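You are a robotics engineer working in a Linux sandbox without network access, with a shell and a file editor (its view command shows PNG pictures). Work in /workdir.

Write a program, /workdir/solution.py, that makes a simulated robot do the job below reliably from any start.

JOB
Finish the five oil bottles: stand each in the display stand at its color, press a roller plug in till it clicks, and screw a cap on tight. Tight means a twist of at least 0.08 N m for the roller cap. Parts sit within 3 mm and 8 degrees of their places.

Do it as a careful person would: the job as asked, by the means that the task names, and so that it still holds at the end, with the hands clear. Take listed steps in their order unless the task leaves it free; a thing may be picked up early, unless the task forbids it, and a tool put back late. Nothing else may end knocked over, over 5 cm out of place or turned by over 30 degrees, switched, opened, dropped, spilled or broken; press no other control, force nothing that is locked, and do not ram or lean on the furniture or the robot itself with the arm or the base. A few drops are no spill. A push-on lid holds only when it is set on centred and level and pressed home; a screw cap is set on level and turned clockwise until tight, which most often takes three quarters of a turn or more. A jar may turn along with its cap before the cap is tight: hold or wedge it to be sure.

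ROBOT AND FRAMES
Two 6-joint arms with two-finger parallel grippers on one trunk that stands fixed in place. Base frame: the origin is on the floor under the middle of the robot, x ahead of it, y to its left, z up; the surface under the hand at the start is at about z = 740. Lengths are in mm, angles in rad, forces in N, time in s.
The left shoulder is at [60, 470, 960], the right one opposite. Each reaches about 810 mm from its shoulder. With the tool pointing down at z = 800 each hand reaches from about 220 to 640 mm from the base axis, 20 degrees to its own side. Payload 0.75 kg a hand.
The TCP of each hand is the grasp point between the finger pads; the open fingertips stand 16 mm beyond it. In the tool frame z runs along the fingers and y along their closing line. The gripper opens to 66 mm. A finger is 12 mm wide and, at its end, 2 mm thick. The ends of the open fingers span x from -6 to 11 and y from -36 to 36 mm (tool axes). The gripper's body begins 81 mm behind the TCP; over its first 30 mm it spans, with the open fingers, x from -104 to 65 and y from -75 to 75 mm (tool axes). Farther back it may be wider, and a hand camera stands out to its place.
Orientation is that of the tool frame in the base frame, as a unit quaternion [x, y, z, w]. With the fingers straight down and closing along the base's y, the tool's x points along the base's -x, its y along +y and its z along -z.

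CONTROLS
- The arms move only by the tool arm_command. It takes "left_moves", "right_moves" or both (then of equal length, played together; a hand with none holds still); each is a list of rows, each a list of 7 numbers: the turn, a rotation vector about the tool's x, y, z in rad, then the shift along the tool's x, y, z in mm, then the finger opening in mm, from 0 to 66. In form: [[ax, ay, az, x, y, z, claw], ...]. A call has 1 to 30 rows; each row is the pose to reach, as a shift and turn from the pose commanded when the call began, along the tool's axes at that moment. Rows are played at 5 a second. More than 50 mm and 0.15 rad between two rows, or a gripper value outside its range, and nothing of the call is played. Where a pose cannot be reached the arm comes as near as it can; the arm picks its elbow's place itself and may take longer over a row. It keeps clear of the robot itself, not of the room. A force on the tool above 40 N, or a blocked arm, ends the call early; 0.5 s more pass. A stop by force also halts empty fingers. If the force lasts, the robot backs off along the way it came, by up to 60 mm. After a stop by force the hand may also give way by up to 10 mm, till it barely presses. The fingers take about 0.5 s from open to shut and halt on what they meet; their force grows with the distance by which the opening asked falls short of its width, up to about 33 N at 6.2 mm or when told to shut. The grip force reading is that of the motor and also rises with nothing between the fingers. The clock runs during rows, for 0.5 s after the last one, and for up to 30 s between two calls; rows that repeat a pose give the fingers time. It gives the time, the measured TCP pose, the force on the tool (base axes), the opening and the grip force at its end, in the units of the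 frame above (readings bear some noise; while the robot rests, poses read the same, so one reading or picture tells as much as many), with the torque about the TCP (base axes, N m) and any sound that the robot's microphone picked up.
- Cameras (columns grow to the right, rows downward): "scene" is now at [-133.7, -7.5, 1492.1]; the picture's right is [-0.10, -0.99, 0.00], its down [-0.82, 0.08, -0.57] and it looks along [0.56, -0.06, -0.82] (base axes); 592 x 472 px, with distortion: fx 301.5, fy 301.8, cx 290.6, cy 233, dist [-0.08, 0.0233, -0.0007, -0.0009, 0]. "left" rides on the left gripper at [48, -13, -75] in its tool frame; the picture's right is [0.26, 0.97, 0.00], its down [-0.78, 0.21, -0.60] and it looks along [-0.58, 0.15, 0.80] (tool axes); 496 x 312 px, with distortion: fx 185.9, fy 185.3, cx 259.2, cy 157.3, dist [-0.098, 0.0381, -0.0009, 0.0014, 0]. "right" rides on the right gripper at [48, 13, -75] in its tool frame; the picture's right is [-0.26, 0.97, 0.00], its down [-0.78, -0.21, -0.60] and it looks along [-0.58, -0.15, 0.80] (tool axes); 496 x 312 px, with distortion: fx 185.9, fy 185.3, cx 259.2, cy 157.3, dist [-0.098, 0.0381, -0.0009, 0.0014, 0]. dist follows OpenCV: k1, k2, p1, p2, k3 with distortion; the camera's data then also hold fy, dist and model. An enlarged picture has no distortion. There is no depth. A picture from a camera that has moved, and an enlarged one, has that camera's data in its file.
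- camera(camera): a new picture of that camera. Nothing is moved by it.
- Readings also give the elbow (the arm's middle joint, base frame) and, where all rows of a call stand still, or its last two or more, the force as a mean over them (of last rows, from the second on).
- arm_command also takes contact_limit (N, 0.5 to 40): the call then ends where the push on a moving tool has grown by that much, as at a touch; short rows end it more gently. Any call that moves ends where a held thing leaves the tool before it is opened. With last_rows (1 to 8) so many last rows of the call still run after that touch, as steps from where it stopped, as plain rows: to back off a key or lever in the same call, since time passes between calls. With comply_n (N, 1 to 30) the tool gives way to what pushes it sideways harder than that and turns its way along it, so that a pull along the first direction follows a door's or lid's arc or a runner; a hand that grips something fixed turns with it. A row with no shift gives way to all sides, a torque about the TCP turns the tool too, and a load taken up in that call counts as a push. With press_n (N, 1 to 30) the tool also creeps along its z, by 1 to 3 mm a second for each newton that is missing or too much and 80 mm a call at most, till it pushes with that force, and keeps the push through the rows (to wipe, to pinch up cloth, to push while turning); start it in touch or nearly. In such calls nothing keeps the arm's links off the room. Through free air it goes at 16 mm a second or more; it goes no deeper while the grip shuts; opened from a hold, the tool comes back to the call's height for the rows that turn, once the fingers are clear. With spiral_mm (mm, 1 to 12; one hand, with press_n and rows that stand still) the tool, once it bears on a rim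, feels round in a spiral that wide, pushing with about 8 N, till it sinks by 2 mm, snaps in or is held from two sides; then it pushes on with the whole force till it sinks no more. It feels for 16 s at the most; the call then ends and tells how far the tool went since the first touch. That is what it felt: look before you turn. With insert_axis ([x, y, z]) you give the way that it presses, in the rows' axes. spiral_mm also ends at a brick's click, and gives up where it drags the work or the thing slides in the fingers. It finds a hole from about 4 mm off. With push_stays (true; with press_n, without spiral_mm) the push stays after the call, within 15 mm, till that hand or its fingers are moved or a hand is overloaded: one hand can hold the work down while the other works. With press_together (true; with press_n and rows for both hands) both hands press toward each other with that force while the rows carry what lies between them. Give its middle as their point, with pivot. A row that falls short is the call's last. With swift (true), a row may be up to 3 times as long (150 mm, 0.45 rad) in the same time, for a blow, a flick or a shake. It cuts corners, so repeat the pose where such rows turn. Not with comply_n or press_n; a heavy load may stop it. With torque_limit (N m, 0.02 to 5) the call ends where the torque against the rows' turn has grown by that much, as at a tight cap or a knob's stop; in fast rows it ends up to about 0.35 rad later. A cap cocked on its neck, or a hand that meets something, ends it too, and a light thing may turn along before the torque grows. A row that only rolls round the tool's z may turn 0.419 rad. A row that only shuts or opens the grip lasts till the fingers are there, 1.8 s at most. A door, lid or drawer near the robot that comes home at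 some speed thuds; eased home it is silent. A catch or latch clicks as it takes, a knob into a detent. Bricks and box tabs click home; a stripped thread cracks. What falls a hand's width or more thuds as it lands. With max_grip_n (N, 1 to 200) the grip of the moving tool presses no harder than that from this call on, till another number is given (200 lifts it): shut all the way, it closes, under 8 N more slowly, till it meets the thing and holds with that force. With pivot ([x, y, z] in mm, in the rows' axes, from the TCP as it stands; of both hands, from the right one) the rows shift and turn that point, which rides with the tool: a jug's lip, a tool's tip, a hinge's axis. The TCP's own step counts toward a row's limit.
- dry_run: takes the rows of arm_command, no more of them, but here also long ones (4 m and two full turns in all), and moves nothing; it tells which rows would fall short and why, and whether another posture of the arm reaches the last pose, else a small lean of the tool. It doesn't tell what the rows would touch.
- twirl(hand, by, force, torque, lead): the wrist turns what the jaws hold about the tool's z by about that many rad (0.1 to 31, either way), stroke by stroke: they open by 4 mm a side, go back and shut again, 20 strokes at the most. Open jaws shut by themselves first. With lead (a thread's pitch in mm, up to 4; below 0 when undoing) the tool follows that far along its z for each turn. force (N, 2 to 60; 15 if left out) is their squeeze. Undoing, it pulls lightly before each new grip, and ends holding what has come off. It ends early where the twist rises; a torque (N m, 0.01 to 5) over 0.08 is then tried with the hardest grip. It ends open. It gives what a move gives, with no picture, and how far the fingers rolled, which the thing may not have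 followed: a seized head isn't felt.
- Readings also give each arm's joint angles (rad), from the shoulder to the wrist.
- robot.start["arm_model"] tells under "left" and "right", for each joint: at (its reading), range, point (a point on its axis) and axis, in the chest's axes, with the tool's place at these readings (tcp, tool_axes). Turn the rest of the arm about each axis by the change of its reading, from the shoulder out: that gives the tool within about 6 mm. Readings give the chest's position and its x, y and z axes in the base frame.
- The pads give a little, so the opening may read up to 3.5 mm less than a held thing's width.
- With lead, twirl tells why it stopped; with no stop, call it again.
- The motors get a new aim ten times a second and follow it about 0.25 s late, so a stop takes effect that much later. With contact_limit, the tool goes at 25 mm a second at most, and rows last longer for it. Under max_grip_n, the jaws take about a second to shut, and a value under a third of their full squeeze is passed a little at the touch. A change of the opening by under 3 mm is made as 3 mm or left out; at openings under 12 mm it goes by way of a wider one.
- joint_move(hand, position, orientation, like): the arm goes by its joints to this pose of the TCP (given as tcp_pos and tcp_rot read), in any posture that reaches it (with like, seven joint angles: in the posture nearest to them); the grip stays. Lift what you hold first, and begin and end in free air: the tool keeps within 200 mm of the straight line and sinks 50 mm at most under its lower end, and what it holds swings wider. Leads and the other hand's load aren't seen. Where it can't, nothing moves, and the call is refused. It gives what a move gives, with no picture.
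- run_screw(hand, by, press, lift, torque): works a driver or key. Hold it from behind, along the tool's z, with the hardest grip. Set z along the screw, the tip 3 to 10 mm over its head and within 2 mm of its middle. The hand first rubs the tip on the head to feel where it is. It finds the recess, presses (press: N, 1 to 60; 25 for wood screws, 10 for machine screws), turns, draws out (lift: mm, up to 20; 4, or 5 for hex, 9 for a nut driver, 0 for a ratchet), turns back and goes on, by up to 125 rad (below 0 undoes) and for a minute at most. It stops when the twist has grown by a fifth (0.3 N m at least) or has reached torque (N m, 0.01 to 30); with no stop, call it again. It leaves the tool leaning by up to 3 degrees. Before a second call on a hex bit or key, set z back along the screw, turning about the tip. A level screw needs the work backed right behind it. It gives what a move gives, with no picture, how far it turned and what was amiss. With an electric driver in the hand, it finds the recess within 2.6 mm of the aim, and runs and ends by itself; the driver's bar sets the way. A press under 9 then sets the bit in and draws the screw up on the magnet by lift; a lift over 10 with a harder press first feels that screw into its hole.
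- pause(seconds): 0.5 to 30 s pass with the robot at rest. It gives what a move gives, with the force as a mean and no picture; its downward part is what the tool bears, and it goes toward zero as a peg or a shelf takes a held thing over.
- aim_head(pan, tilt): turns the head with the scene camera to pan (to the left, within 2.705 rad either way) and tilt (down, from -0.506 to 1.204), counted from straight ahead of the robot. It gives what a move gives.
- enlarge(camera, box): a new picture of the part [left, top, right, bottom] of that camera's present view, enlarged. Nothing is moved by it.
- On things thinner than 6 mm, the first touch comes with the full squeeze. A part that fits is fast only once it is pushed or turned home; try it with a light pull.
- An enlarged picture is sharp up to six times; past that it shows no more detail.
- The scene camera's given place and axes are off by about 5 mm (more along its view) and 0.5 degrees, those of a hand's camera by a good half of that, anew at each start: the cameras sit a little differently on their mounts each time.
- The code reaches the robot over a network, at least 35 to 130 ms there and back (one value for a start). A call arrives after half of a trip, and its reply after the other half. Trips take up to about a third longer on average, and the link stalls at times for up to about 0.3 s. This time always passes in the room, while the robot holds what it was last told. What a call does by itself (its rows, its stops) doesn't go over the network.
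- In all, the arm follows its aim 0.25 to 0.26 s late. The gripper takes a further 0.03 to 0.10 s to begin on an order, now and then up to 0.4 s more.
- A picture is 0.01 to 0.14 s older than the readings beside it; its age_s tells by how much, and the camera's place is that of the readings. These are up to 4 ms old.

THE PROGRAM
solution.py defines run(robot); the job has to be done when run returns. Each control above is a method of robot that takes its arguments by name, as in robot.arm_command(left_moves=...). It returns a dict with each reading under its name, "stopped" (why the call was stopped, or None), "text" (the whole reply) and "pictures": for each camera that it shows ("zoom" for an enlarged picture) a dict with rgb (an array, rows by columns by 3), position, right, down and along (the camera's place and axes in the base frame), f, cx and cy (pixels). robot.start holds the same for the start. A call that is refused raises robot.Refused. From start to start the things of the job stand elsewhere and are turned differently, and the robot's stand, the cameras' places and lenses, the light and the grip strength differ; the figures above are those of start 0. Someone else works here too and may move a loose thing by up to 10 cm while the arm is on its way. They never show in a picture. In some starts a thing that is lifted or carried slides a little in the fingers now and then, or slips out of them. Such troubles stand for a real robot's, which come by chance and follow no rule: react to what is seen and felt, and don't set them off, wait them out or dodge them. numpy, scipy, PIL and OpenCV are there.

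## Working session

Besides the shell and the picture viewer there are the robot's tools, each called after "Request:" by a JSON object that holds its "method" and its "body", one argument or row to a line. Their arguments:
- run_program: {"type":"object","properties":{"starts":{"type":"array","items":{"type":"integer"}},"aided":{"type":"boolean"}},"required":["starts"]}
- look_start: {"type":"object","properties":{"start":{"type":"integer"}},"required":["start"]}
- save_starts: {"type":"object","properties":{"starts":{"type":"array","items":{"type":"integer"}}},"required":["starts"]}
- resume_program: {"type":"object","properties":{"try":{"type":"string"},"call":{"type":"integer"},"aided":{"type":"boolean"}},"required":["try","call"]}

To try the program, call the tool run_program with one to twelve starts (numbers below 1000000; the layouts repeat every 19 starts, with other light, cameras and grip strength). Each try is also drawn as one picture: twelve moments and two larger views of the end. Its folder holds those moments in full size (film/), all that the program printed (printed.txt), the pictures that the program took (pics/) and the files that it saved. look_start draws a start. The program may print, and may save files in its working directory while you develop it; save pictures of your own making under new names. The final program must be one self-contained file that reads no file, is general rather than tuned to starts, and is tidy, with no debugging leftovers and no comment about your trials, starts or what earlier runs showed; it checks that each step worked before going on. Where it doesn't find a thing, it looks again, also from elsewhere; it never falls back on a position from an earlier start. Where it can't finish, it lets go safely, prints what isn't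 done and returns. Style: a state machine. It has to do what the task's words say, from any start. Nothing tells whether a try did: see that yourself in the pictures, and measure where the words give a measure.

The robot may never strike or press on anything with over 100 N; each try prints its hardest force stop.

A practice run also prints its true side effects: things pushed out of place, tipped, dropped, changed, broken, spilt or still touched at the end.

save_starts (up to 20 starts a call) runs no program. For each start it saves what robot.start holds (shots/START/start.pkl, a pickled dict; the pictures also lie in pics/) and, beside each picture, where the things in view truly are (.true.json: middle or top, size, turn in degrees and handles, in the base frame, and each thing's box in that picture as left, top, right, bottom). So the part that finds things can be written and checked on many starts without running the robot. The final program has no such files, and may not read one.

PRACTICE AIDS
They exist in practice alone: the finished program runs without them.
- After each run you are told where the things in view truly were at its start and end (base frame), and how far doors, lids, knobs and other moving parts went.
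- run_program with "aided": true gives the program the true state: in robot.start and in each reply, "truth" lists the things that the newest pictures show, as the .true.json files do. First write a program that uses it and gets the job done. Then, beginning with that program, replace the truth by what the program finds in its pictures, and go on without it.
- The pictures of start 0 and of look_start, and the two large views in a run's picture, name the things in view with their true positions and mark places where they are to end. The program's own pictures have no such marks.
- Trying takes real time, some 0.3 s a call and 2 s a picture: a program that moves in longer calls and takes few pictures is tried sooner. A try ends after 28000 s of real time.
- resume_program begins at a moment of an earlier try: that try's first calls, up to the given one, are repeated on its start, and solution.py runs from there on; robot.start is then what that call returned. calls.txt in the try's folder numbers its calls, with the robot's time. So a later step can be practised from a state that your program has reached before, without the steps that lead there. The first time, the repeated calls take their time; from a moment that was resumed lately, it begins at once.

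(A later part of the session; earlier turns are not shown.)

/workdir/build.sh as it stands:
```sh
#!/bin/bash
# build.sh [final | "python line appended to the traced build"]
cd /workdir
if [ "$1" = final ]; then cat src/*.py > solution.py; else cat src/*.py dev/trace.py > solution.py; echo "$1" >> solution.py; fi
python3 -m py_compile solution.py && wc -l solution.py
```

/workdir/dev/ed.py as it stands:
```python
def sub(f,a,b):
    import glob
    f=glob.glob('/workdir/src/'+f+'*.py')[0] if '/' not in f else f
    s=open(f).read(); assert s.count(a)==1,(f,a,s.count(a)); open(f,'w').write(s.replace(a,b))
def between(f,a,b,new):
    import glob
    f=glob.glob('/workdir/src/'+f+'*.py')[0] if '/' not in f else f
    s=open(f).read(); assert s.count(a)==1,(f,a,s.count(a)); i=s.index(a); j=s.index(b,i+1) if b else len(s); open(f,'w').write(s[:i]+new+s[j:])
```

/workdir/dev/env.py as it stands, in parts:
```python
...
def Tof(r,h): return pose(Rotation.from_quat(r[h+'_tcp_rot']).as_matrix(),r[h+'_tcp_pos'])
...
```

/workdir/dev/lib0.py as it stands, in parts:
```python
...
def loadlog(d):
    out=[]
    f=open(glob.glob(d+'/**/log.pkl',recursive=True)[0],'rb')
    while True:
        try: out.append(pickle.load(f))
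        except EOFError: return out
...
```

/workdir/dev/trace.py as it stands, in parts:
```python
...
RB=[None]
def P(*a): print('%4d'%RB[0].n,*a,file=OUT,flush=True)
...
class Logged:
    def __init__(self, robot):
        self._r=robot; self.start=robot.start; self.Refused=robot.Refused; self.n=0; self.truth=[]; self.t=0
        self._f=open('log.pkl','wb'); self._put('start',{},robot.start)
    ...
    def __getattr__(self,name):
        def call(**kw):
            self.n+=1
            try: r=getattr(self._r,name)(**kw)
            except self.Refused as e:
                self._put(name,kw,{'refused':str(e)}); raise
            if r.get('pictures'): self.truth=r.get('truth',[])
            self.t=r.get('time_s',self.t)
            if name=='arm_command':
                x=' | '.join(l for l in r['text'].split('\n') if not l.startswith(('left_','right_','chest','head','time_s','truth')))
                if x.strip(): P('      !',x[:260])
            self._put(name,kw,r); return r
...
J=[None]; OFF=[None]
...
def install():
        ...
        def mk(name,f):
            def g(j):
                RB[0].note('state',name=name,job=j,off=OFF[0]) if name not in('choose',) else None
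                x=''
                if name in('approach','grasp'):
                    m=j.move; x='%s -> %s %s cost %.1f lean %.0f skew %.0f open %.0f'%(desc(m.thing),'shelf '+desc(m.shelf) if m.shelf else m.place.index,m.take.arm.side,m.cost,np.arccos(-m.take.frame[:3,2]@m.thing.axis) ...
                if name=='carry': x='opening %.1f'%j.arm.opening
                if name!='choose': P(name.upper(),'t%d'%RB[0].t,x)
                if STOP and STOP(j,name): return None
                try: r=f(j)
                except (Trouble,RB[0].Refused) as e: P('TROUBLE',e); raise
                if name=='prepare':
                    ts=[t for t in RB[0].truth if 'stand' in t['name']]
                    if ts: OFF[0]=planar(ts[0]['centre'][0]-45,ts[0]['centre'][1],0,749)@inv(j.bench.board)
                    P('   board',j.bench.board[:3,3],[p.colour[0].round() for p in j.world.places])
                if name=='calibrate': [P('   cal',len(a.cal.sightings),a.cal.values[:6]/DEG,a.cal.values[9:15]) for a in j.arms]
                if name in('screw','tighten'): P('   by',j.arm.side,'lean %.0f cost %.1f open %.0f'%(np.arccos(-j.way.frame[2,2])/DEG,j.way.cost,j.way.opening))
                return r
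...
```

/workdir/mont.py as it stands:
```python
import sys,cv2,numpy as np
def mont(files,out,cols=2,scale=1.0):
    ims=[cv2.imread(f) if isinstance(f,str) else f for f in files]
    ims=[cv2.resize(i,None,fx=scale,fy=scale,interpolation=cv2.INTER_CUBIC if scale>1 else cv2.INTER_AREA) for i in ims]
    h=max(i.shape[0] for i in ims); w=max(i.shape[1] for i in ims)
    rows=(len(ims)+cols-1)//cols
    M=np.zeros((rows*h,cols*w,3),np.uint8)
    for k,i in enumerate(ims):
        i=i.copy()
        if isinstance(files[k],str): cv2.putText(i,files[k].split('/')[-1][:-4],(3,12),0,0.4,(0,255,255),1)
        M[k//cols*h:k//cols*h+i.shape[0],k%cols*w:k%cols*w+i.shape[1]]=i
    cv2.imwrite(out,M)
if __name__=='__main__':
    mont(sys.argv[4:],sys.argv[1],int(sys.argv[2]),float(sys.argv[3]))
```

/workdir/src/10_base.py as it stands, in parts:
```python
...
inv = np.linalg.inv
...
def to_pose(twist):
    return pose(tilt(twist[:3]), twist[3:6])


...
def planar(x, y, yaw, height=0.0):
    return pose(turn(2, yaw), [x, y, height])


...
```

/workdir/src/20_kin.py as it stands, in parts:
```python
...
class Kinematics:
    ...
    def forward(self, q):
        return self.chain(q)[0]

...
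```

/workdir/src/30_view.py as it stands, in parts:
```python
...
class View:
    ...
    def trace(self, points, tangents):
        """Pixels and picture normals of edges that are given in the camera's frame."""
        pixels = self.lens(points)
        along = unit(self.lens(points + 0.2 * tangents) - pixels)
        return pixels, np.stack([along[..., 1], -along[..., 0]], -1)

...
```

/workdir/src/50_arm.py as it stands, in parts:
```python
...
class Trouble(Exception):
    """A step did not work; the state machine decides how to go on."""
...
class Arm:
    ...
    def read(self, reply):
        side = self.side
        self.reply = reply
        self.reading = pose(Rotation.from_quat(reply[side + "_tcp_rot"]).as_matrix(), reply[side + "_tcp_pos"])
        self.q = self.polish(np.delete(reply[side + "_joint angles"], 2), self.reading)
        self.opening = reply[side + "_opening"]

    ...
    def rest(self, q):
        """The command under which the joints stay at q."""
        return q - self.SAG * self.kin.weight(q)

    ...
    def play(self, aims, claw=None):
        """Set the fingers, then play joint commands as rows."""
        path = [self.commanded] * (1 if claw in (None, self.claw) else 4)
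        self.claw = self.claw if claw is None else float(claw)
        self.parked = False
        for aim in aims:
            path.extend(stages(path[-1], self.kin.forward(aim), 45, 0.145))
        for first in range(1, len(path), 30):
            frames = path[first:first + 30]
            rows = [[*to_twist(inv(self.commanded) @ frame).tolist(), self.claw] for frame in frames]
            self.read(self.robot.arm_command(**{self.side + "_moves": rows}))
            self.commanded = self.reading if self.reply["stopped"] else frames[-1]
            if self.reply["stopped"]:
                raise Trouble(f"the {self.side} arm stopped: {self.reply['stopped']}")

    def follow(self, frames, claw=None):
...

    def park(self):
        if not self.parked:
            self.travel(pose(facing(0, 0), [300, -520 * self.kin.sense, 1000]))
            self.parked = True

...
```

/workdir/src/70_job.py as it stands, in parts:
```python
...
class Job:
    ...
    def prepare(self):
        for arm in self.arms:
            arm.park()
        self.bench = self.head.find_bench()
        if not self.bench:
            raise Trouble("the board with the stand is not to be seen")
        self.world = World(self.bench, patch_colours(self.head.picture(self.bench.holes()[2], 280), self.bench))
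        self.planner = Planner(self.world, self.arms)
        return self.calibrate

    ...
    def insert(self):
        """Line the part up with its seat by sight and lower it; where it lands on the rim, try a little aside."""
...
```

Request:
{"method": "run_program", "body": {
  "starts": [1,3,20,38],
  "aided": true
}}

```text
start 1: the program ran to its end; ended at 488 s after 332 calls; force stops 0; side effects: none; picture: runs/029_start1/film.png
truly, at the start (base frame, mm): lavender blend bottle middle [308.0, 154.0, 783.0], turned 16.0 degrees; mint blend bottle middle [405.0, 263.0, 783.0], turned 121.0 degrees; rose blend bottle middle [380.0, 6.0, 783.0], turned -163.0 degrees; lemon blend bottle middle [331.0, 240.0, 783.0], turned -94.0 degrees; juniper blend bottle middle [410.0, 189.0, 783.0], turned 103.0 degrees; roller plug middle [370.0, -64.0, 756.0], turned -65.0 degrees; roller cap middle [426.0, -158.0, 759.0], turned -6.0 degrees; roller plug middle [397.0, -116.0, 756.0], turned -97.0 degrees; roller cap middle [437.0, -235.0, 765.0], turned 0.0 degrees; roller plug middle [327.0, -191.0, 756.0], turned -21.0 degrees; roller cap middle [437.0, -285.0, 765.0], turned 0.0 degrees; roller plug middle [406.0, -210.0, 756.0], turned 88.0 degrees; roller cap middle [529.0, -192.0, 759.0], turned -27.0 degrees; roller plug middle [352.0, -345.0, 747.0], turned -125.0 degrees; roller cap middle [594.0, -251.0, 750.0], turned 88.0 degrees; display stand middle [482.0, -10.0, 763.0], turned -90.0 degrees
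truly, at the end (base frame, mm): lavender blend bottle middle [308.0, 154.0, 783.0], turned 16.0 degrees; mint blend bottle middle [405.0, 263.0, 783.0], turned 121.0 degrees; rose blend bottle middle [521.0, -286.0, 783.0], turned -90.0 degrees; lemon blend bottle middle [331.0, 240.0, 783.0], turned -94.0 degrees; juniper blend bottle middle [410.0, 189.0, 783.0], turned 103.0 degrees; roller plug middle [370.0, -64.0, 756.0], turned -65.0 degrees; roller cap middle [426.0, -158.0, 759.0], turned -6.0 degrees; roller plug middle [397.0, -116.0, 756.0], turned -97.0 degrees; roller cap middle [437.0, -235.0, 765.0], turned 0.0 degrees; roller plug middle [327.0, -191.0, 756.0], turned -21.0 degrees; roller cap middle [437.0, -285.0, 765.0], turned 0.0 degrees; roller plug middle [406.0, -210.0, 756.0], turned 88.0 degrees; roller cap middle [529.0, -192.0, 759.0], turned -27.0 degrees; roller plug middle [352.0, -345.0, 747.0], turned -125.0 degrees; roller cap middle [594.0, -251.0, 750.0], turned 88.0 degrees; display stand middle [482.0, -10.0, 763.0], turned -90.0 degrees
insert: the bottle would not go in
insert: the bottle would not go in

start 3: the program ran to its end; ended at 572 s after 360 calls; force stops 0; side effects: roller mint is still touched; picture: runs/029_start3/film.png
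truly, at the start (base frame, mm): lavender blend bottle middle [265.0, 96.0, 783.0], turned 128.0 degrees; mint blend bottle middle [321.0, 305.0, 774.0], turned -165.0 degrees; rose blend bottle middle [251.0, 17.0, 783.0], turned 2.0 degrees; lemon blend bottle middle [273.0, 150.0, 783.0], turned 38.0 degrees; juniper blend bottle middle [317.0, 119.0, 787.0], turned 36.0 degrees; roller plug middle [340.0, -135.0, 756.0], turned 173.0 degrees; roller cap middle [366.0, -221.0, 759.0], turned 177.0 degrees; roller plug middle [271.0, -178.0, 756.0], turned -36.0 degrees; roller cap middle [387.0, -285.0, 765.0], turned 0.0 degrees; roller plug middle [302.0, -240.0, 765.0], turned 0.0 degrees; roller cap middle [374.0, -322.0, 759.0], turned 22.0 degrees; roller cap middle [455.0, -221.0, 759.0], turned -177.0 degrees; roller plug middle [302.0, -330.0, 765.0], turned 0.0 degrees; roller cap middle [511.0, -277.0, 759.0], turned -30.0 degrees; display stand middle [432.0, -60.0, 763.0], turned -90.0 degrees; bottling board middle [387.0, -60.0, 752.0], turned -90.0 degrees
truly, at the end (base frame, mm): lavender blend bottle middle [265.0, 96.0, 783.0], turned 128.0 degrees; mint blend bottle middle [442.0, -16.0, 832.0], turned -38.0 degrees; rose blend bottle middle [251.0, 17.0, 783.0], turned 2.0 degrees; lemon blend bottle middle [273.0, 150.0, 783.0], turned 38.0 degrees; juniper blend bottle middle [317.0, 119.0, 787.0], turned 36.0 degrees; roller plug middle [340.0, -135.0, 756.0], turned 173.0 degrees; roller cap middle [366.0, -221.0, 759.0], turned 177.0 degrees; roller plug middle [271.0, -178.0, 756.0], turned -36.0 degrees; roller cap middle [387.0, -285.0, 765.0], turned 0.0 degrees; roller plug middle [302.0, -240.0, 765.0], turned 0.0 degrees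; roller cap middle [374.0, -322.0, 759.0], turned 22.0 degrees; roller plug middle [197.0, -262.0, 747.0], turned 35.0 degrees; roller cap middle [455.0, -221.0, 759.0], turned -177.0 degrees; roller plug middle [302.0, -330.0, 765.0], turned 0.0 degrees; roller cap middle [511.0, -277.0, 759.0], turned -30.0 degrees; display stand middle [432.0, -60.0, 763.0], turned -90.0 degrees
grasp: the left arm stopped: stopped in row 5 (left hand): the held thing left the tool; the commanded pose is now the measured one
insert: the bottle would not go in
insert: the bottle would not go in

start 20: the program ran to its end; ended at 500 s after 332 calls; force stops 0; side effects: none; picture: runs/029_start20/film.png
truly, at the start (base frame, mm): lavender blend bottle middle [308.0, 154.0, 783.0], turned 16.0 degrees; mint blend bottle middle [405.0, 263.0, 783.0], turned 121.0 degrees; rose blend bottle middle [380.0, 6.0, 783.0], turned -163.0 degrees; lemon blend bottle middle [331.0, 240.0, 783.0], turned -94.0 degrees; juniper blend bottle middle [410.0, 189.0, 783.0], turned 103.0 degrees; roller plug middle [370.0, -64.0, 756.0], turned -65.0 degrees; roller cap middle [426.0, -158.0, 759.0], turned -6.0 degrees; roller plug middle [397.0, -116.0, 756.0], turned -97.0 degrees; roller cap middle [437.0, -235.0, 765.0], turned 0.0 degrees; roller plug middle [327.0, -191.0, 756.0], turned -21.0 degrees; roller cap middle [437.0, -285.0, 765.0], turned 0.0 degrees; roller plug middle [406.0, -210.0, 756.0], turned 88.0 degrees; roller cap middle [529.0, -192.0, 759.0], turned -27.0 degrees; roller plug middle [352.0, -345.0, 747.0], turned -125.0 degrees; roller cap middle [594.0, -251.0, 750.0], turned 88.0 degrees; bottling board middle [437.0, -10.0, 752.0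], turned -90.0 degrees
truly, at the end (base frame, mm): lavender blend bottle middle [308.0, 154.0, 783.0], turned 16.0 degrees; mint blend bottle middle [405.0, 263.0, 783.0], turned 121.0 degrees; rose blend bottle middle [499.0, -267.0, 783.0], turned -24.0 degrees; lemon blend bottle middle [331.0, 240.0, 783.0], turned -94.0 degrees; juniper blend bottle middle [410.0, 189.0, 783.0], turned 103.0 degrees; roller plug middle [370.0, -64.0, 756.0], turned -65.0 degrees; roller cap middle [426.0, -158.0, 759.0], turned -6.0 degrees; roller plug middle [397.0, -116.0, 756.0], turned -97.0 degrees; roller cap middle [437.0, -235.0, 765.0], turned 0.0 degrees; roller plug middle [327.0, -191.0, 756.0], turned -21.0 degrees; roller cap middle [437.0, -285.0, 765.0], turned 0.0 degrees; roller plug middle [406.0, -210.0, 756.0], turned 88.0 degrees; roller cap middle [529.0, -192.0, 759.0], turned -27.0 degrees; roller plug middle [352.0, -345.0, 747.0], turned -125.0 degrees; roller cap middle [594.0, -251.0, 750.0], turned 88.0 degrees; display stand middle [482.0, -10.0, 763.0], turned -90.0 degrees
insert: the bottle would not go in
insert: the bottle would not go in

start 38: the program ran to its end; ended at 493 s after 334 calls; force stops 0; side effects: none; picture: runs/029_start38/film.png
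truly, at the start (base frame, mm): lavender blend bottle middle [355.0, 134.0, 750.0], turned -88.0 degrees; mint blend bottle middle [417.0, 336.0, 774.0], turned 144.0 degrees; rose blend bottle middle [378.0, 89.0, 774.0], turned 31.0 degrees; lemon blend bottle middle [429.0, 217.0, 783.0], turned 104.0 degrees; juniper blend bottle middle [353.0, 198.0, 750.0], turned -91.0 degrees; roller plug middle [486.0, -40.0, 756.0], turned 166.0 degrees; roller cap middle [537.0, -185.0, 765.0], turned 0.0 degrees; roller plug middle [371.0, -102.0, 747.0], turned 89.0 degrees; roller cap middle [537.0, -235.0, 765.0], turned 0.0 degrees; roller plug middle [486.0, -163.0, 756.0], turned -125.0 degrees; roller cap middle [523.0, -312.0, 759.0], turned -83.0 degrees; roller plug middle [412.0, -210.0, 756.0], turned -76.0 degrees; roller cap middle [659.0, -132.0, 759.0], turned 64.0 degrees; roller plug middle [411.0, -276.0, 756.0], turned 136.0 degrees; roller cap middle [661.0, -201.0, 759.0], turned 35.0 degrees; bottling board middle [537.0, -10.0, 752.0], turned -90.0 degrees
truly, at the end (base frame, mm): lavender blend bottle middle [355.0, 134.0, 750.0], turned -88.0 degrees; mint blend bottle middle [546.0, 265.0, 759.0], turned 179.0 degrees; rose blend bottle middle [378.0, 89.0, 774.0], turned 31.0 degrees; lemon blend bottle middle [429.0, 217.0, 783.0], turned 104.0 degrees; juniper blend bottle middle [353.0, 198.0, 750.0], turned -91.0 degrees; roller cap middle [537.0, -185.0, 765.0], turned 0.0 degrees; roller plug middle [371.0, -102.0, 747.0], turned 89.0 degrees; roller cap middle [537.0, -235.0, 765.0], turned 0.0 degrees; roller plug middle [486.0, -163.0, 756.0], turned -125.0 degrees; roller cap middle [523.0, -312.0, 759.0], turned -83.0 degrees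; roller plug middle [412.0, -210.0, 756.0], turned -76.0 degrees; roller cap middle [659.0, -132.0, 759.0], turned 64.0 degrees; roller plug middle [411.0, -276.0, 756.0], turned 136.0 degrees; roller cap middle [661.0, -201.0, 759.0], turned 35.0 degrees; bottling board middle [537.0, -10.0, 752.0], turned -90.0 degrees; display stand middle [582.0, -10.0, 763.0], turned -90.0 degrees
insert: the bottle would not go in
insert: the bottle would not go in
```

```bash
cd /workdir; wc -l src/*; head -60 runs/029_start1/out.txt; tail -1 runs/029_start1/out.txt
```

```text
  111 src/10_base.py
   67 src/20_kin.py
  130 src/30_view.py
  160 src/40_board.py
  136 src/45_things.py
  180 src/47_find.py
  113 src/48_world.py
  305 src/50_arm.py
  129 src/60_plan.py
  361 src/70_job.py
 1692 total
   3 PREPARE t0 
   4       ! left joints allow a turn about the tool's z of: [2.793, -3.142]
   5       ! right joints allow a turn about the tool's z of: [3.142, -2.793]
   7    board [433.3 -13.4 749.0] [np.float32(209.0), np.float32(52.0), np.float32(0.0), np.float32(111.0), np.float32(302.0)]
   7 CALIBRATE t12 
   8       ! left joints allow a turn about the tool's z of: [3.84, -2.094]
   9       ! left joints allow a turn about the tool's z of: [3.84, -2.094]
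  11       ! left joints allow a turn about the tool's z of: [5.061, -0.873]
  13       ! left joints allow a turn about the tool's z of: [2.618, -3.316]
  15       ! left joints allow a turn about the tool's z of: [3.84, -2.094]
  17       ! left joints allow a turn about the tool's z of: [2.618, -3.316]
  19       ! left joints allow a turn about the tool's z of: [2.618, -3.316]
  21       ! left joints allow a turn about the tool's z of: [3.665, -2.269]
  23       ! left joints allow a turn about the tool's z of: [2.793, -3.142]
  24       ! right joints allow a turn about the tool's z of: [2.094, -3.84]
  26       ! right joints allow a turn about the tool's z of: [0.873, -5.061]
  28       ! right joints allow a turn about the tool's z of: [3.316, -2.618]
  30       ! right joints allow a turn about the tool's z of: [2.094, -3.84]
  32       ! right joints allow a turn about the tool's z of: [3.491, -2.443]
  34       ! right joints allow a turn about the tool's z of: [3.491, -2.618]
  36       ! right joints allow a turn about the tool's z of: [2.269, -3.665]
  37    cal 7 [ 1.1  0.1  0.0 -4.4  0.0 -2.3] [-0.6  0.4  0.1 -4.0 -9.7  1.7]
  37    cal 7 [-0.1  0.0 -0.0  1.3  1.6  0.1] [ 2.4 -0.2 -1.9  2.8 -6.1  1.9]
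  37 SURVEY t86 
  38       ! right joints allow a turn about the tool's z of: [3.142, -2.793]
  39    obs +b3 399,258S 0.89; +b1 326,235S 0.86; +b0 404,184S 0.86; +b4 303,149S 0.76;
  40    obs =b3 399,258S 0.88; =b1 326,235S 0.87; =b0 404,184S 0.87; +b2 375,1S 0.83; =b4 303,149S 0.81; +p 364,-68L-157 0.58;
  41    obs =b2 375,1S 0.82; +c 433,-289S 0.90/0.5; +c 433,-239S 0.90/0.6; +c 421,-162L85 0.77/0.0; +p 402,-214L0 0.68; +p 391,-119L174 0.61; +p 323,-195L-110 0.61; =p 364,-68L-156 0.60;
  42    obs =c 433,-289S 0.91/0.9; =c 433,-239S 0.90/1.0; =p 402,-214L-1 0.67; +p 348,-349L144 0.64;
  43    obs =b3 399,258S 0.87; =b0 405,184S 0.87;
  44    obs =b0 404,184S 0.85; =b2 375,1S 0.83; =p 364,-68L-155 0.62;
  45    obs =b2 375,1S 0.82; =c 433,-239S 0.91/1.4; =c 422,-162L85 0.80/0.0; +c 525,-195L66 0.79/0.0; +c 590,-255L0 0.76/0.6; =p 402,-214L-1 0.66; =p 392,-119L174 0.64; =p 364,-68L-158 0.60;
  46    obs =c 433,-289S 0.92/1.3; =c 433,-239S 0.91/1.7; =c 525,-195L65 0.81/0.0; =c 590,-255L0 0.76/1.2;
  46 APPROACH t92 b2 375,1S 0.82 -> 2 right cost 0.1 lean 32 skew 0 open 34
  47       ! right joints allow a turn about the tool's z of: [1.92, -4.189]
  48       ! right joints allow a turn about the tool's z of: [1.745, -4.189]
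  50    obs =b2 376,2S 0.78; =c 520,-191L62 0.81/0.0; =p 393,-119L172 0.67; =p 366,-67L-159 0.61; +p 549,-226L-79 0.53;
  50 GRASP t131 b2 376,2S 0.78 -> 2 right cost 0.1 lean 32 skew -0 open 34
  51       ! right joints allow a turn about the tool's z of: [1.396, -4.538]
  53    fit grasp share 0.65/164 [-0.1 -0.2] [-0.9 -0.3  0.9] 
  54       ! right joints allow a turn about the tool's z of: [1.396, -4.712]
  55       ! right joints allow a turn about the tool's z of: [1.396, -4.538]
  56       ! right joints allow a turn about the tool's z of: [1.396, -4.538]
  57       ! right joints allow a turn about the tool's z of: [1.396, -4.712]
  58       ! right joints allow a turn about the tool's z of: [1.396, -4.712]
  58       line [ 2.7  2.2 10.6]
  59       ! right joints allow a turn about the tool's z of: [1.396, -4.712]
  60       ! right joints allow a turn about the tool's z of: [1.396, -4.712]
  61       ! right joints allow a turn about the tool's z of: [1.396, -4.712]
  62       ! right joints allow a turn about the tool's z of: [1.571, -4.538]
  62 CARRY t155 opening 19.1
  63    fit check_load share 0.57/98 [-2.2  0.4] [ 0.7 -0.9 -0.0] 
  64       ! right joints allow a turn about the tool's z of: [1.92, -4.014]
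  64 INSERT t159 
  65    fit check_load share 0.78/135 [-0.8 -0.4] [-0.2  0.1  0.2] 
  67       ! right joints allow a turn about the tool's z of: [1.92, -4.014]
  67       line [ 2.3  1.0 11.6]
  68       ! right joints allow a turn about the tool's z of: [1.92, -4.014]
  69       ! right joints allow a turn about the tool's z of: [1.92, -4.014]
  71       ! right joints allow a turn about the tool's z of: [1.92, -4.014]
 332 END [0, 0, 0, 0, 0] t487 cpu 52
```

```bash
cd /workdir; grep -v 'joints allow' runs/029_start1/out.txt | sed -n 18,50p; cat > /tmp/a.py <<'E'
exec(open('/workdir/dev/env.py').read())
lg=loadlog('/workdir/runs/029_start1')
c=Tof(lg[0][3],'right')
for n,name,kw,r in lg:
    if name=='arm_command' and 'right_moves' in kw:
        c=c@to_pose(np.array(kw['right_moves'][-1]))
        if 46<n<76: print(n,len(kw['right_moves']),r['time_s'],c[:3,3],r['right_tcp_pos'],r['right_wrist_force'],r['right_joint angles'])
    if n<8 or n in(52,53): print(n,name,[t['name'] for t in r.get('truth',[])][-3:])
E
python3 /tmp/a.py
```

```text
  53    fit grasp share 0.65/164 [-0.1 -0.2] [-0.9 -0.3  0.9] 
  58       line [ 2.7  2.2 10.6]
  62 CARRY t155 opening 19.1
  63    fit check_load share 0.57/98 [-2.2  0.4] [ 0.7 -0.9 -0.0] 
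  64 INSERT t159 
  65    fit check_load share 0.78/135 [-0.8 -0.4] [-0.2  0.1  0.2] 
  67       line [ 2.3  1.0 11.6]
  71       line [ 2.1  2.1 10.4]
  75       line [2.1 2.1 9.4]
  78       line [ 3.0  2.0 11.6]
  80    fit check_load share 0.72/124 [ 0.3 -0.0] [-0.1  0.2  0.2] 
  82       line [0.9 0.9 7.8]
  86       line [2.3 0.9 8.2]
  90       line [1.8 1.4 7.2]
  93       line [ 3.3  2.1 11.7]
  95    fit check_load share 0.73/125 [ 0.3 -0.1] [-0.0  0.1  0.1] 
  97       line [ 3.4  2.7 11.5]
 101       line [2.5 1.7 8.9]
 105       line [1.1 2.3 7.2]
 108       line [ 3.2  2.2 12.4]
 110    fit check_load share 0.76/129 [ 0.3 -0.2] [-0.2  0.1  0.2] 
 112       line [ 2.4  2.0 11.1]
 116       line [2.0 1.9 9.3]
 120       line [1.3 0.8 7.6]
 123       line [ 3.3  2.2 11.5]
 125    fit check_load share 0.74/125 [0.2 0.0] [ 0.1  0.1 -0.1] 
 127       line [ 2.6  3.7 13.9]
 131       line [1.7 0.7 8.9]
 135       line [1.1 0.5 7.9]
 138       line [ 3.5  2.4 11.5]
 140    fit check_load share 0.81/137 [ 0.5 -0.0] [ 0.3 -0.0 -0.4] 
 142       line [2.2 1.0 8.9]
 146       line [1.7 1.3 7.3]
0 start ['roller plug', 'roller cap', 'display stand']
1 camera ['roller plug', 'roller cap', 'display stand']
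2 camera ['roller plug', 'roller cap', 'display stand']
3 camera ['roller plug', 'roller cap', 'display stand']
3 note:state []
4 arm_command ['roller plug', 'roller cap', 'display stand']
5 arm_command ['roller cap', 'roller plug', 'roller cap']
6 camera ['roller cap', 'roller plug', 'roller cap']
7 enlarge ['roller cap', 'roller plug', 'roller cap']
7 note:state []
47 30 130.0 [363.32 -39.64 902.47] [363.4, -44.5, 906.1] [-5.5, -11.4, 0.5] [1.103, 0.417, 0.0, 1.621, -0.59, 0.787, 1.124]
48 6 131.8 [328.19   2.6  888.83] [329.4, -1.7, 893.6] [-3.9, -9.8, 1.8] [1.199, 0.478, 0.0, 1.58, -0.641, 0.75, 1.23]
51 18 140.6 [377.02  14.42 849.65] [378.0, 16.5, 857.5] [1.0, 4.9, 4.5] [1.176, 0.799, 0.0, 1.126, -0.639, 1.112, 1.595]
52 camera ['roller plug', 'roller cap', 'bottling board']
53 enlarge ['roller plug', 'roller cap', 'bottling board']
53 note:grasp []
54 9 143.4 [373.28  16.5  822.63] [375.3, 17.4, 830.6] [2.1, 3.3, 4.3] [1.182, 0.84, 0.0, 1.143, -0.658, 1.068, 1.639]
55 3 144.6 [375.68  16.87 824.22] [375.2, 16.8, 827.9] [-5.1, -10.5, 2.9] [1.182, 0.843, 0.0, 1.145, -0.658, 1.068, 1.637]
56 3 145.7 [374.9   15.   822.09] [375.3, 16.3, 827.0] [-4.3, -9.8, 2.8] [1.18, 0.845, 0.0, 1.143, -0.651, 1.066, 1.628]
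57 3 146.9 [372.49  16.54 822.14] [375.2, 15.5, 825.8] [-4.5, -13.0, 2.0] [1.18, 0.846, 0.0, 1.143, -0.651, 1.072, 1.628]
58 7 148.8 [373.18  16.7  808.59] [375.9, 17.2, 815.2] [0.4, -0.2, 3.1] [1.18, 0.867, 0.0, 1.143, -0.665, 1.051, 1.649]
59 3 150.0 [373.62  15.95 808.06] [376.1, 17.6, 814.6] [0.6, 2.7, 3.3] [1.18, 0.867, 0.0, 1.143, -0.665, 1.047, 1.651]
60 3 151.1 [373.18  16.23 808.06] [376.0, 17.5, 814.1] [-0.4, -1.1, 2.8] [1.182, 0.869, 0.0, 1.145, -0.665, 1.047, 1.651]
61 3 152.5 [373.18  16.23 808.06] [375.8, 17.4, 813.9] [-3.9, -9.5, 4.0] [1.18, 0.869, 0.0, 1.143, -0.663, 1.047, 1.648]
62 13 155.7 [378.48  19.78 959.41] [378.1, 17.3, 937.5] [-0.4, -2.2, -7.7] [1.18, 0.709, 0.0, 1.021, -0.606, 1.262, 1.484]
64 16 159.6 [487.65  -4.77 857.78] [489.4, -2.9, 865.4] [2.2, 5.3, 3.5] [0.944, 0.799, 0.0, 1.108, -0.539, 0.801, 1.058]
67 8 162.0 [486.73  -3.15 848.55] [487.5, -2.0, 856.3] [2.4, 3.5, 4.2] [0.941, 0.803, 0.0, 1.129, -0.529, 0.766, 1.072]
68 3 163.1 [487.04   1.96 854.95] [488.0, -1.3, 855.9] [-11.1, -13.9, 1.3] [0.941, 0.81, 0.0, 1.119, -0.525, 0.773, 1.065]
69 3 164.3 [484.67  -1.28 848.55] [487.6, -0.7, 855.7] [0.1, 0.6, 3.5] [0.942, 0.81, 0.0, 1.119, -0.525, 0.773, 1.063]
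71 5 166.0 [486.3   -2.58 848.68] [487.5, -0.8, 855.2] [-2.1, -1.0, 2.3] [0.942, 0.81, 0.0, 1.119, -0.525, 0.773, 1.063]
72 3 167.1 [486.33  -2.6  848.68] [487.4, -0.9, 854.9] [-2.1, -1.2, 3.0] [0.942, 0.81, 0.0, 1.121, -0.525, 0.773, 1.063]
73 3 168.3 [486.34  -2.61 848.68] [487.4, -1.3, 854.5] [-2.4, -1.5, 1.6] [0.942, 0.812, 0.0, 1.121, -0.525, 0.773, 1.063]
75 5 170.0 [484.77  -1.31 848.66] [487.5, -1.0, 854.2] [0.4, -0.2, 3.6] [0.942, 0.812, 0.0, 1.121, -0.527, 0.77, 1.068]
```

```bash
cd /workdir && python3 - <<'E'
exec(open('/workdir/dev/ed.py').read())
sub('50','''    def park(self):
        if not self.parked:
''','''    def anchor(self):
        """Rows count from the commanded pose, which no reading tells: command a known one where the arm is."""
        aim = self.rest(self.q)
        frame = self.kin.forward(aim)
        self.note(self.robot.joint_move(hand=self.side, position=frame[:3, 3].tolist(), like=np.insert(aim, 2, 0).tolist(),
                                        orientation=Rotation.from_matrix(frame[:3, :3]).as_quat().tolist()), frame)

    def park(self):
        if not self.parked:
''')
sub('50','''            self.read(self.robot.arm_command(**{self.side + "_moves": rows}))
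            self.commanded = self.reading if self.reply["stopped"] else frames[-1]
            if self.reply["stopped"]:
                raise Trouble(f"the {self.side} arm stopped: {self.reply['stopped']}")
''','''            self.note(self.robot.arm_command(**{self.side + "_moves": rows}), frames[-1])

    def note(self, reply, commanded):
        self.read(reply)
        self.commanded = self.reading if reply["stopped"] else commanded
        if reply["stopped"]:
            raise Trouble(f"the {self.side} arm {reply['stopped']}")
''')
sub('70','''            arm.park()
        self.bench''','''            arm.anchor()
            arm.park()
        self.bench''')
T='/workdir/dev/trace.py'
sub(T,"'time_s','truth')))","'time_s','truth','left joints','right joints')))")
sub(T,"            self.t=r.get(","""            for t in r.get('truth',[])+self.start.get('truth',[]):
                if self.board is None and ('stand' in t['name'] or 'board' in t['name']): self.board=planar(t['centre'][0]-45*('stand' in t['name']),t['centre'][1],0,749)
            if self.board is not None and J[0] and J[0].bench and OFF[0] is None: OFF[0]=self.board@inv(J[0].bench.board)
            self.t=r.get(""")
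sub(T,"self.truth=[]; self.t=0","self.truth=[]; self.t=0; self.board=None")
between(T,"                    ts=[t for t in RB[0].truth if 'stand' in t['name']]","                    P('   board'","")
E
./build.sh "STOP=lambda j,name: RB[0].n>420 or j.setbacks>2"
```

```text
1821 solution.py
```

Request:
{"method": "run_program", "body": {
  "starts": [1,38],
  "aided": true
}}

```text
start 1: the program ran to its end; ended at 961 s after 533 calls; force stops 0; side effects: roller plug3 is still touched; picture: runs/030_start1/film.png
truly, at the start (base frame, mm): lavender blend bottle middle [308.0, 154.0, 783.0], turned 16.0 degrees; mint blend bottle middle [405.0, 263.0, 783.0], turned 121.0 degrees; rose blend bottle middle [380.0, 6.0, 783.0], turned -163.0 degrees; lemon blend bottle middle [331.0, 240.0, 783.0], turned -94.0 degrees; juniper blend bottle middle [410.0, 189.0, 783.0], turned 103.0 degrees; roller plug middle [370.0, -64.0, 756.0], turned -65.0 degrees; roller cap middle [426.0, -158.0, 759.0], turned -6.0 degrees; roller plug middle [397.0, -116.0, 756.0], turned -97.0 degrees; roller cap middle [437.0, -235.0, 765.0], turned 0.0 degrees; roller plug middle [327.0, -191.0, 756.0], turned -21.0 degrees; roller cap middle [437.0, -285.0, 765.0], turned 0.0 degrees; roller plug middle [406.0, -210.0, 756.0], turned 88.0 degrees; roller cap middle [529.0, -192.0, 759.0], turned -27.0 degrees; roller plug middle [352.0, -345.0, 747.0], turned -125.0 degrees; roller cap middle [594.0, -251.0, 750.0], turned 88.0 degrees; display stand middle [482.0, -10.0, 763.0], turned -90.0 degrees
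truly, at the end (base frame, mm): lavender blend bottle middle [467.0, 80.0, 791.0], turned -141.0 degrees; mint blend bottle middle [471.0, 34.0, 791.0], turned 83.0 degrees; rose blend bottle middle [475.0, -13.0, 791.0], turned -130.0 degrees; lemon blend bottle middle [479.0, -60.0, 791.0], turned 41.0 degrees; juniper blend bottle middle [483.0, -108.0, 791.0], turned 97.0 degrees; roller plug middle [370.0, -64.0, 756.0], turned -65.0 degrees; roller cap middle [426.0, -158.0, 759.0], turned -6.0 degrees; roller plug middle [471.0, 34.0, 830.0], turned 115.0 degrees; roller cap middle [437.0, -235.0, 765.0], turned 0.0 degrees; roller plug middle [327.0, -191.0, 756.0], turned -21.0 degrees; roller cap middle [437.0, -285.0, 765.0], turned 0.0 degrees; roller plug middle [487.0, 39.0, 847.0], turned 141.0 degrees; roller cap middle [529.0, -192.0, 759.0], turned -27.0 degrees; roller plug middle [352.0, -345.0, 747.0], turned -125.0 degrees; roller cap middle [594.0, -251.0, 750.0], turned 88.0 degrees; display stand middle [467.0, -14.0, 763.0], turned -85.0 degrees
insert: the plug does not sit in the fingers as expected
insert: the plug would not go in

start 38: the program ran to its end; ended at 820 s after 423 calls; force stops 0; side effects: none; picture: runs/030_start38/film.png
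truly, at the start (base frame, mm): lavender blend bottle middle [355.0, 134.0, 750.0], turned -88.0 degrees; mint blend bottle middle [417.0, 336.0, 774.0], turned 144.0 degrees; rose blend bottle middle [378.0, 89.0, 774.0], turned 31.0 degrees; lemon blend bottle middle [429.0, 217.0, 783.0], turned 104.0 degrees; juniper blend bottle middle [353.0, 198.0, 750.0], turned -91.0 degrees; roller plug middle [486.0, -40.0, 756.0], turned 166.0 degrees; roller cap middle [537.0, -185.0, 765.0], turned 0.0 degrees; roller plug middle [371.0, -102.0, 747.0], turned 89.0 degrees; roller cap middle [537.0, -235.0, 765.0], turned 0.0 degrees; roller plug middle [486.0, -163.0, 756.0], turned -125.0 degrees; roller cap middle [523.0, -312.0, 759.0], turned -83.0 degrees; roller plug middle [412.0, -210.0, 756.0], turned -76.0 degrees; roller cap middle [659.0, -132.0, 759.0], turned 64.0 degrees; roller plug middle [411.0, -276.0, 756.0], turned 136.0 degrees; roller cap middle [661.0, -201.0, 759.0], turned 35.0 degrees; bottling board middle [537.0, -10.0, 752.0], turned -90.0 degrees
truly, at the end (base frame, mm): lavender blend bottle middle [588.0, 85.0, 791.0], turned 20.0 degrees; mint blend bottle middle [588.0, 38.0, 791.0], turned -26.0 degrees; rose blend bottle middle [589.0, -9.0, 791.0], turned 21.0 degrees; lemon blend bottle middle [589.0, -56.0, 791.0], turned -146.0 degrees; juniper blend bottle middle [590.0, -103.0, 791.0], turned 25.0 degrees; roller plug middle [437.0, -9.0, 756.0], turned 179.0 degrees; roller cap middle [537.0, -185.0, 765.0], turned 0.0 degrees; roller cap middle [537.0, -235.0, 765.0], turned 0.0 degrees; roller plug middle [486.0, -163.0, 756.0], turned -125.0 degrees; roller cap middle [523.0, -312.0, 759.0], turned -82.0 degrees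; roller plug middle [588.0, 38.0, 830.0], turned 107.0 degrees; roller cap middle [659.0, -132.0, 759.0], turned 64.0 degrees; roller plug middle [411.0, -276.0, 756.0], turned 136.0 degrees; roller cap middle [661.0, -201.0, 759.0], turned 35.0 degrees; bottling board middle [537.0, -10.0, 752.0], turned -90.0 degrees; display stand middle [580.0, -9.0, 763.0], turned -89.0 degrees
```

```bash
cd /workdir; tail -n +15 runs/030_start1/out.txt | cut -c1-170 | head -150
```

```text
  48 APPROACH t95 b2 375,1S 0.81 -> 2 right cost 0.1 lean 32 skew -0 open 34
  52    obs =b2 376,2S 0.78; +b2 419,206L56 0.56; =c 528,-195L66 0.81/0.0; =p 393,-119L172 0.69; =p 366,-67L-155 0.60;
  52 GRASP t143 b2 376,2S 0.78 -> 2 right cost 0.1 lean 32 skew 0 open 34
  55    fit grasp share 0.61/156 [-0.0 -0.2] [-1.0 -0.0  0.5] err [-0.4  0.2  1.2] tilt 0/0
  57       line [ 0.3 -0.9 -0.1]
  59 CARRY t161 opening 18.7
  60    fit check_load share 0.69/98 [ 0.3 -0.4] [0.8 0.1 0.6] err [0.6 0.8 1.0] tilt 0/1
  61 INSERT t165 
  62    fit check_load share 0.62/88 [0.2 0.3] [ 0.0 -0.1 -0.0] err [-0.6 -0.1  0.2] tilt 1/0
  64       line [ 0.1 -0.4 -0.7]
  66       line [-1.3  0.0 -1.9]
  70       line [-1.1 -1.2 -2.8]
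  73       line [-1.2 -1.5 -3.5]
  74       line [0.4 0.1 1.0]
  75 CHECK t181 
  78    examine 2 stage 0 gap 0.0 bottle [  0.5  -1.4 791.0] t0 stand [480.0 -12.0 763.0] t0
  78 APPROACH t184 b3 399,258S 0.87 -> 3 left cost 0.2 lean 32 skew -0 open 34
  83    obs =b3 399,260S 0.88; =b1 325,236S 0.86;
  83 GRASP t201 b3 399,260S 0.88 -> 3 left cost 0.1 lean 32 skew -0 open 34
  86    fit grasp share 0.54/137 [0.2 0.0] [-0.1 -0.3  0.4] err [-0.2  0.3  1.6] tilt 0/0
  88       line [-0.9 -0.1  1.1]
  91 CARRY t219 opening 18.7
  92    fit check_load share 0.74/116 [-0.4 -0.2] [ 1.2  0.5 -0.4] err [0.6 1.2 0.0] tilt 1/0
  93 INSERT t224 
  94    fit check_load share 0.71/109 [-0.5 -0.4] [-0.6  0.0  0.5] err [ 0.0 -0.3  0.9] tilt 0/0
  96       line [-0.6  0.5  0.5]
  99       line [-1.2  0.4 -1.4]
 100       line [0.2 0.5 1.1]
 101 CHECK t233 
 104    examine 3 stage 1 gap 0.0 bottle [ -0.5   0.6 791.0] t0 stand [480.0 -12.0 763.0] t0
 104 APPROACH t237 b2 419,206L56 0.56 -> 2 left cost 0.2 lean 51 skew 0 open 34
 107    obs =b0 405,185S 0.88; =b1 325,236S 0.87;
 107 GRASP t243 b2 419,206L56 0.56 -> 2 left cost 0.2 lean 51 skew 0 open 34
 110    fit grasp share 0.12/31 [ 0.6 -0.2] [ 0.1 -0.2  0.2] err [ 14.4  21.1 -23.9] tilt 0/90
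 110 APPROACH t252 b1 325,236S 0.87 -> 1 left cost 0.1 lean 40 skew -0 open 34
 115    obs =b1 325,235S 0.88; =b0 405,185S 0.84; =b4 302,148S 0.83;
 115 GRASP t265 b1 325,235S 0.88 -> 1 left cost 0.1 lean 40 skew -0 open 34
 118    fit grasp share 0.61/146 [-0.0  0.0] [0.6 0.3 0.5] err [-0.2 -0.1  1.7] tilt 0/0
 120       line [-2.0  0.2  0.1]
 124 CARRY t285 opening 18.7
 125    fit check_load share 0.67/110 [-1.1 -0.4] [0.5 0.3 0.0] err [-0.5 -0.1  0.7] tilt 1/1
 127 INSERT t294 
 128    fit check_load share 0.70/115 [ 0.1 -0.1] [-0.1  0.2  0.1] err [ 0.2 -0.2  1.4] tilt 0/0
 130       line [ 0.7 -0.1  1.5]
 134       line [-0.1  0.5  0.4]
 135       line [-0.5  0.7  0.2]
 136 CHECK t305 
 139    examine 1 stage 3 gap -1.6 bottle [  0.1   0.7 791.0] t0 stand [481.0  -9.0 763.0] t0
 139 APPROACH t308 b4 302,148S 0.83 -> 4 left cost 0.1 lean 32 skew 0 open 34
 143    obs =b4 302,149S 0.86; +c 223,82L93 0.72/0.0; +c 220,32L104 0.68/0.0; +p 215,109L95 0.69; +p 225,188L-101 0.53;
 143 GRASP t317 b4 302,149S 0.86 -> 4 left cost 0.1 lean 32 skew -0 open 34
 145    no locate
 146    fit grasp share 0.62/158 [0.1 0.2] [ 0.7 -0.4  0.6] err [ 0.1 -0.7  1.9] tilt 0/0
 148       line [-0.2  0.2  1.5]
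 150 CARRY t332 opening 18.7
 151    fit check_load share 0.75/116 [-0.1 -0.2] [ 0.9  0.5 -0.2] err [-0.3  0.1  0.8] tilt 0/0
 153 INSERT t342 
 154    fit check_load share 0.68/105 [-0.6 -0.4] [-0.4  0.1  0.3] err [-0.1  0.5  1.4] tilt 0/0
 156       line [-0.3 -0.4  2.1]
 160       line [-0.5  0.4  1.2]
 161       line [-0.5 -0.0  1.2]
 162 CHECK t353 
 165    examine 4 stage 1 gap 0.0 bottle [ -0.2   0.5 791.0] t0 stand [481.0  -9.0 763.0] t0
 165 APPROACH t357 b2 419,206L55 0.56 -> 2 left cost 1.1 lean 51 skew -0 open 34
 168    obs =b0 404,185S 0.89;
 168 GRASP t362 b2 419,206L55 0.56 -> 2 left cost 1.1 lean 51 skew -0 open 34
 171    fit grasp share 0.14/35 [-0.5 -0.1] [-0.0  0.4 -0.1] err [ 14.0  21.2 -23.9] tilt 0/90
 171 APPROACH t371 b2 419,206L55 0.56 -> 2 left cost 2.1 lean 46 skew -0 open 34
 175    obs =b0 405,185S 0.90; +c 223,159L90 0.68/0.4; -p 225,188L-101 0.53;
 175 GRASP t378 b2 419,206L55 0.56 -> 2 left cost 2.1 lean 46 skew -0 open 34
 178    fit grasp share 0.10/25 [-0.8  0.4] [-0.1  0.3 -0.4] err [ 13.5  21.1 -23.8] tilt 0/91
 178 APPROACH t388 b0 405,185S 0.90 -> shelf b 333,-13S 0.00 left cost 1.1 lean 12 skew -0 open 34
 183    obs =b0 405,184S 0.88;
 183 GRASP t401 b0 405,184S 0.88 -> shelf b 333,-13S 0.00 left cost 1.1 lean 12 skew -0 open 34
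 186    fit grasp share 0.66/162 [-0.1 -0.0] [0.2 0.4 0.7] err [ 0.2 -0.1  1.7] tilt 0/0
 188       line [ 0.0 -1.1  1.1]
 191 CARRY t420 opening 18.7
 192    fit check_load share 0.81/105 [ 0.5 -0.8] [0.3 0.6 0.9] err [0.9 0.3 1.8] tilt 1/1
 192 PUT_DOWN t420 
 195       line [-1.3  0.3  2.1]
 196 APPROACH t434 b0 333,-13S 0.88 -> 0 right cost 0.2 lean 32 skew 0 open 34
 202    obs =b0 332,-13S 0.84; =p 397,-120L-4 0.67; =p 404,-214L2 0.60; =p 366,-68L-155 0.58;
 202 GRASP t450 b0 332,-13S 0.84 -> 0 right cost 0.1 lean 32 skew 0 open 34
 206    fit grasp share 0.71/184 [-0.0  0.3] [-0.8 -0.1  1.0] err [ 0.1 -0.5  1.7] tilt 0/0
 208       line [-1.2 -0.8 -1.3]
 212 CARRY t476 opening 18.7
 213    fit check_load share 0.86/123 [ 0.9 -0.5] [1.3 0.3 1.0] err [-0.0 -0.5  1.0] tilt 1/1
 215 INSERT t484 
 216    fit check_load share 0.65/91 [0.6 0.1] [ 0.1 -0.1 -0.2] err [ 0.3 -0.2  1.1] tilt 1/1
 218       line [-0.9  0.4 -1.3]
 221       line [-1.2 -0.9 -2.5]
 222       line [-0.3 -0.2  1.6]
 223 CHECK t493 
 226    examine 0 stage 1 gap 0.0 bottle [  0.0  -1.4 791.0] t0 stand [480.0 -10.0 763.0] t0
 226 APPROACH t496 b2 418,206L56 0.56 -> 2 left cost 3.3 lean 51 skew -0 open 34
 230    obs -b2 418,206L56 0.56;
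 231    obs =c 222,166L100 0.68/0.3; +p 613,74L-93 0.61; +p 614,109L88 0.52;
 231 SURVEY t510 
 233    obs
 234    obs =p 364,-68L-156 0.60;
 235    obs =c 433,-289S 0.91/1.7; =c 433,-239S 0.90/1.9; =c 422,-162L85 0.79/0.0; =p 402,-214L-1 0.68; =p 391,-119L173 0.63; =p 364,-68L-156 0.62; =p 323,-194L-116 0.61;
 236    obs =c 433,-289S 0.91/1.8; =p 348,-349L144 0.63; =p 323,-195L-112 0.62;
 237    obs
 238    obs +b2 483,-14S 0.74; =p 364,-68L-156 0.63; =p 617,115L-108 0.45; -p 613,74L-93 0.61;
 239    obs =b2 483,-14S 0.75; =c 433,-239S 0.91/2.2; =c 525,-195L65 0.80/0.0; =c 422,-162L85 0.80/0.0; =c 590,-255L0 0.76/1.6; =p 402,-214L-1 0.66; =p 392,-119L173 0.64;
 240    obs =c 433,-289S 0.92/2.0; =c 433,-239S 0.91/2.3; =c 525,-195L65 0.81/0.0; =c 590,-255L0 0.76/1.9; =p 402,-214L1 0.67;
 240 APPROACH t521 b2 483,-14S 0.75 -> 2 left cost 0.1 lean 40 skew -0 open 34
 244    obs =b2 484,-13S 0.74; =c 519,-190L55 0.77/0.0; =c 593,-255L2 0.64/1.5; +p 550,98L-64 0.54; +p 552,29L93 0.53; +p 552,-105L-113 0.52;
 244 GRASP t559 b2 484,-13S 0.74 -> 2 left cost 0.1 lean 40 skew 0 open 34
 247    fit grasp share 0.64/132 [ 0.1 -0.4] [-0.4  0.3  0.4] err [-0.5  1.0  1.6] tilt 0/0
 249       line [-1.9  0.9 -2.9]
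 253 CARRY t578 opening 18.7
 254    fit check_load share 0.59/98 [-0.3  0.3] [ 0.5  0.6 -0.4] err [0.4 0.7 0.1] tilt 0/0
 255 INSERT t580 
 256    fit check_load share 0.64/107 [-0.3  0.0] [-0.0  0.0  0.0] err [0.5 0.6 0.8] tilt 1/0
 258       line [ 0.5  0.3 -2.3]
 262       line [ 2.2 -1.4  2.9]
 266       line [-0.6 -0.1 -0.8]
 269       line [ 0.1  0.4 -0.8]
 270       line [-0.0  0.2  0.2]
 271 CHECK t598 
 274    examine 2 stage 3 gap -1.6 bottle [ -0.2  -0.4 791.0] t0 stand [479.0  -9.0 763.0] t0
 274 APPROACH t602 p 392,-119L173 0.64 -> 3 right cost 0.5 lean 61 skew -0 open 29
 280    obs =c 422,-161L84 0.83/0.0; =p 403,-214L1 0.66; =p 392,-119L174 0.63; =p 366,-67L-153 0.58;
 280 GRASP t619 p 392,-119L174 0.63 -> 3 right cost 0.2 lean 56 skew 0 open 29
 283    fit grasp share 0.50/102 [0.9 2.2] [-0.1 -0.0  0.2] err [-1.1  0.5  0.2] tilt 93/93
 285       line [ 0.3 -0.5  0.1]
 287 CARRY t635 opening 13.7
 288    fit check_load share 0.57/43 [0.4 3.4] [-0.5  0.0  1.5] err [-0.1 -0.4  1.3] tilt 93/97
 290 INSERT t643 
 291    fit check_load share 0.64/49 [0.2 0.6] [-0.5  0.3 -0.0] err [-1.1  0.1  0.8] tilt 4/0
 293    fit seat share 0.51/80 [ 0.3 -0.2] [-0.6  1.9 -0.1] err [-0.8  0.3  2.4] tilt 0/1
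 294       line [ 0.9 -0.0 -0.5]
 298    fit seat share 0.64/91 [ 0.1 -0.1] [-0.6 -0.1 -0.4] err [-1.3  0.3  2.0] tilt 0/1
 299       line [1.2 0.3 2.5]
 303    fit seat share 0.60/90 [0.1 0.1] [ 0.0  0.2 -0.1] err [-1.3  0.4  1.9] tilt 0/1
 304       line [-0.0 -0.8  0.3]
 307       line [ 0.2 -0.0  2.7]
 311       ! heard: snap
 312    press True sank [-0.8 -1.3 -6.5] steps 4
 313 CHECK t665 
 316    examine 3 stage 1 gap 0.0 bottle [ -0.1  -0.2 791.0] t0 plug [ -0.1  -0.2 830.0] t2 stand [479.0  -9.0 763.0] t0
 316 APPROACH t670 p 552,-105L-113 0.52 -> 3 right cost 0.4 lean 61 skew -0 open 29
 320    obs -p 552,-105L-113 0.52;
 321    obs =c 433,-289S 0.87/2.1; =c 433,-239S 0.86/2.1; =c 526,-194L62 0.84/0.0; =p 399,-214L-167 0.66; =p 345,-351L159 0.59; =p 366,-66L-156 0.48;
 321 APPROACH t680 p 399,-214L-167 0.66 -> 3 right cost 0.8 lean 56 skew -0 open 26
 326    obs =c 434,-288S 0.91/2.4; =c 434,-238S 0.82/2.5; =c 422,-161L85 0.77/0.0; =p 403,-214L0 0.68; =p 324,-195L-110 0.65;
 326 GRASP t704 p 403,-214L0 0.68 -> shelf p 514,-293L-90 0.00 right cost 1.2 lean 105 skew -0 open 29
 330    fit grasp share 0.46/103 [-0.4 -1.2] [-1.0  0.2  0.2] err [ 0.4 -0.4  1.0] tilt 93/87
 332       line [ 0.6 -0.5  1.2]
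```

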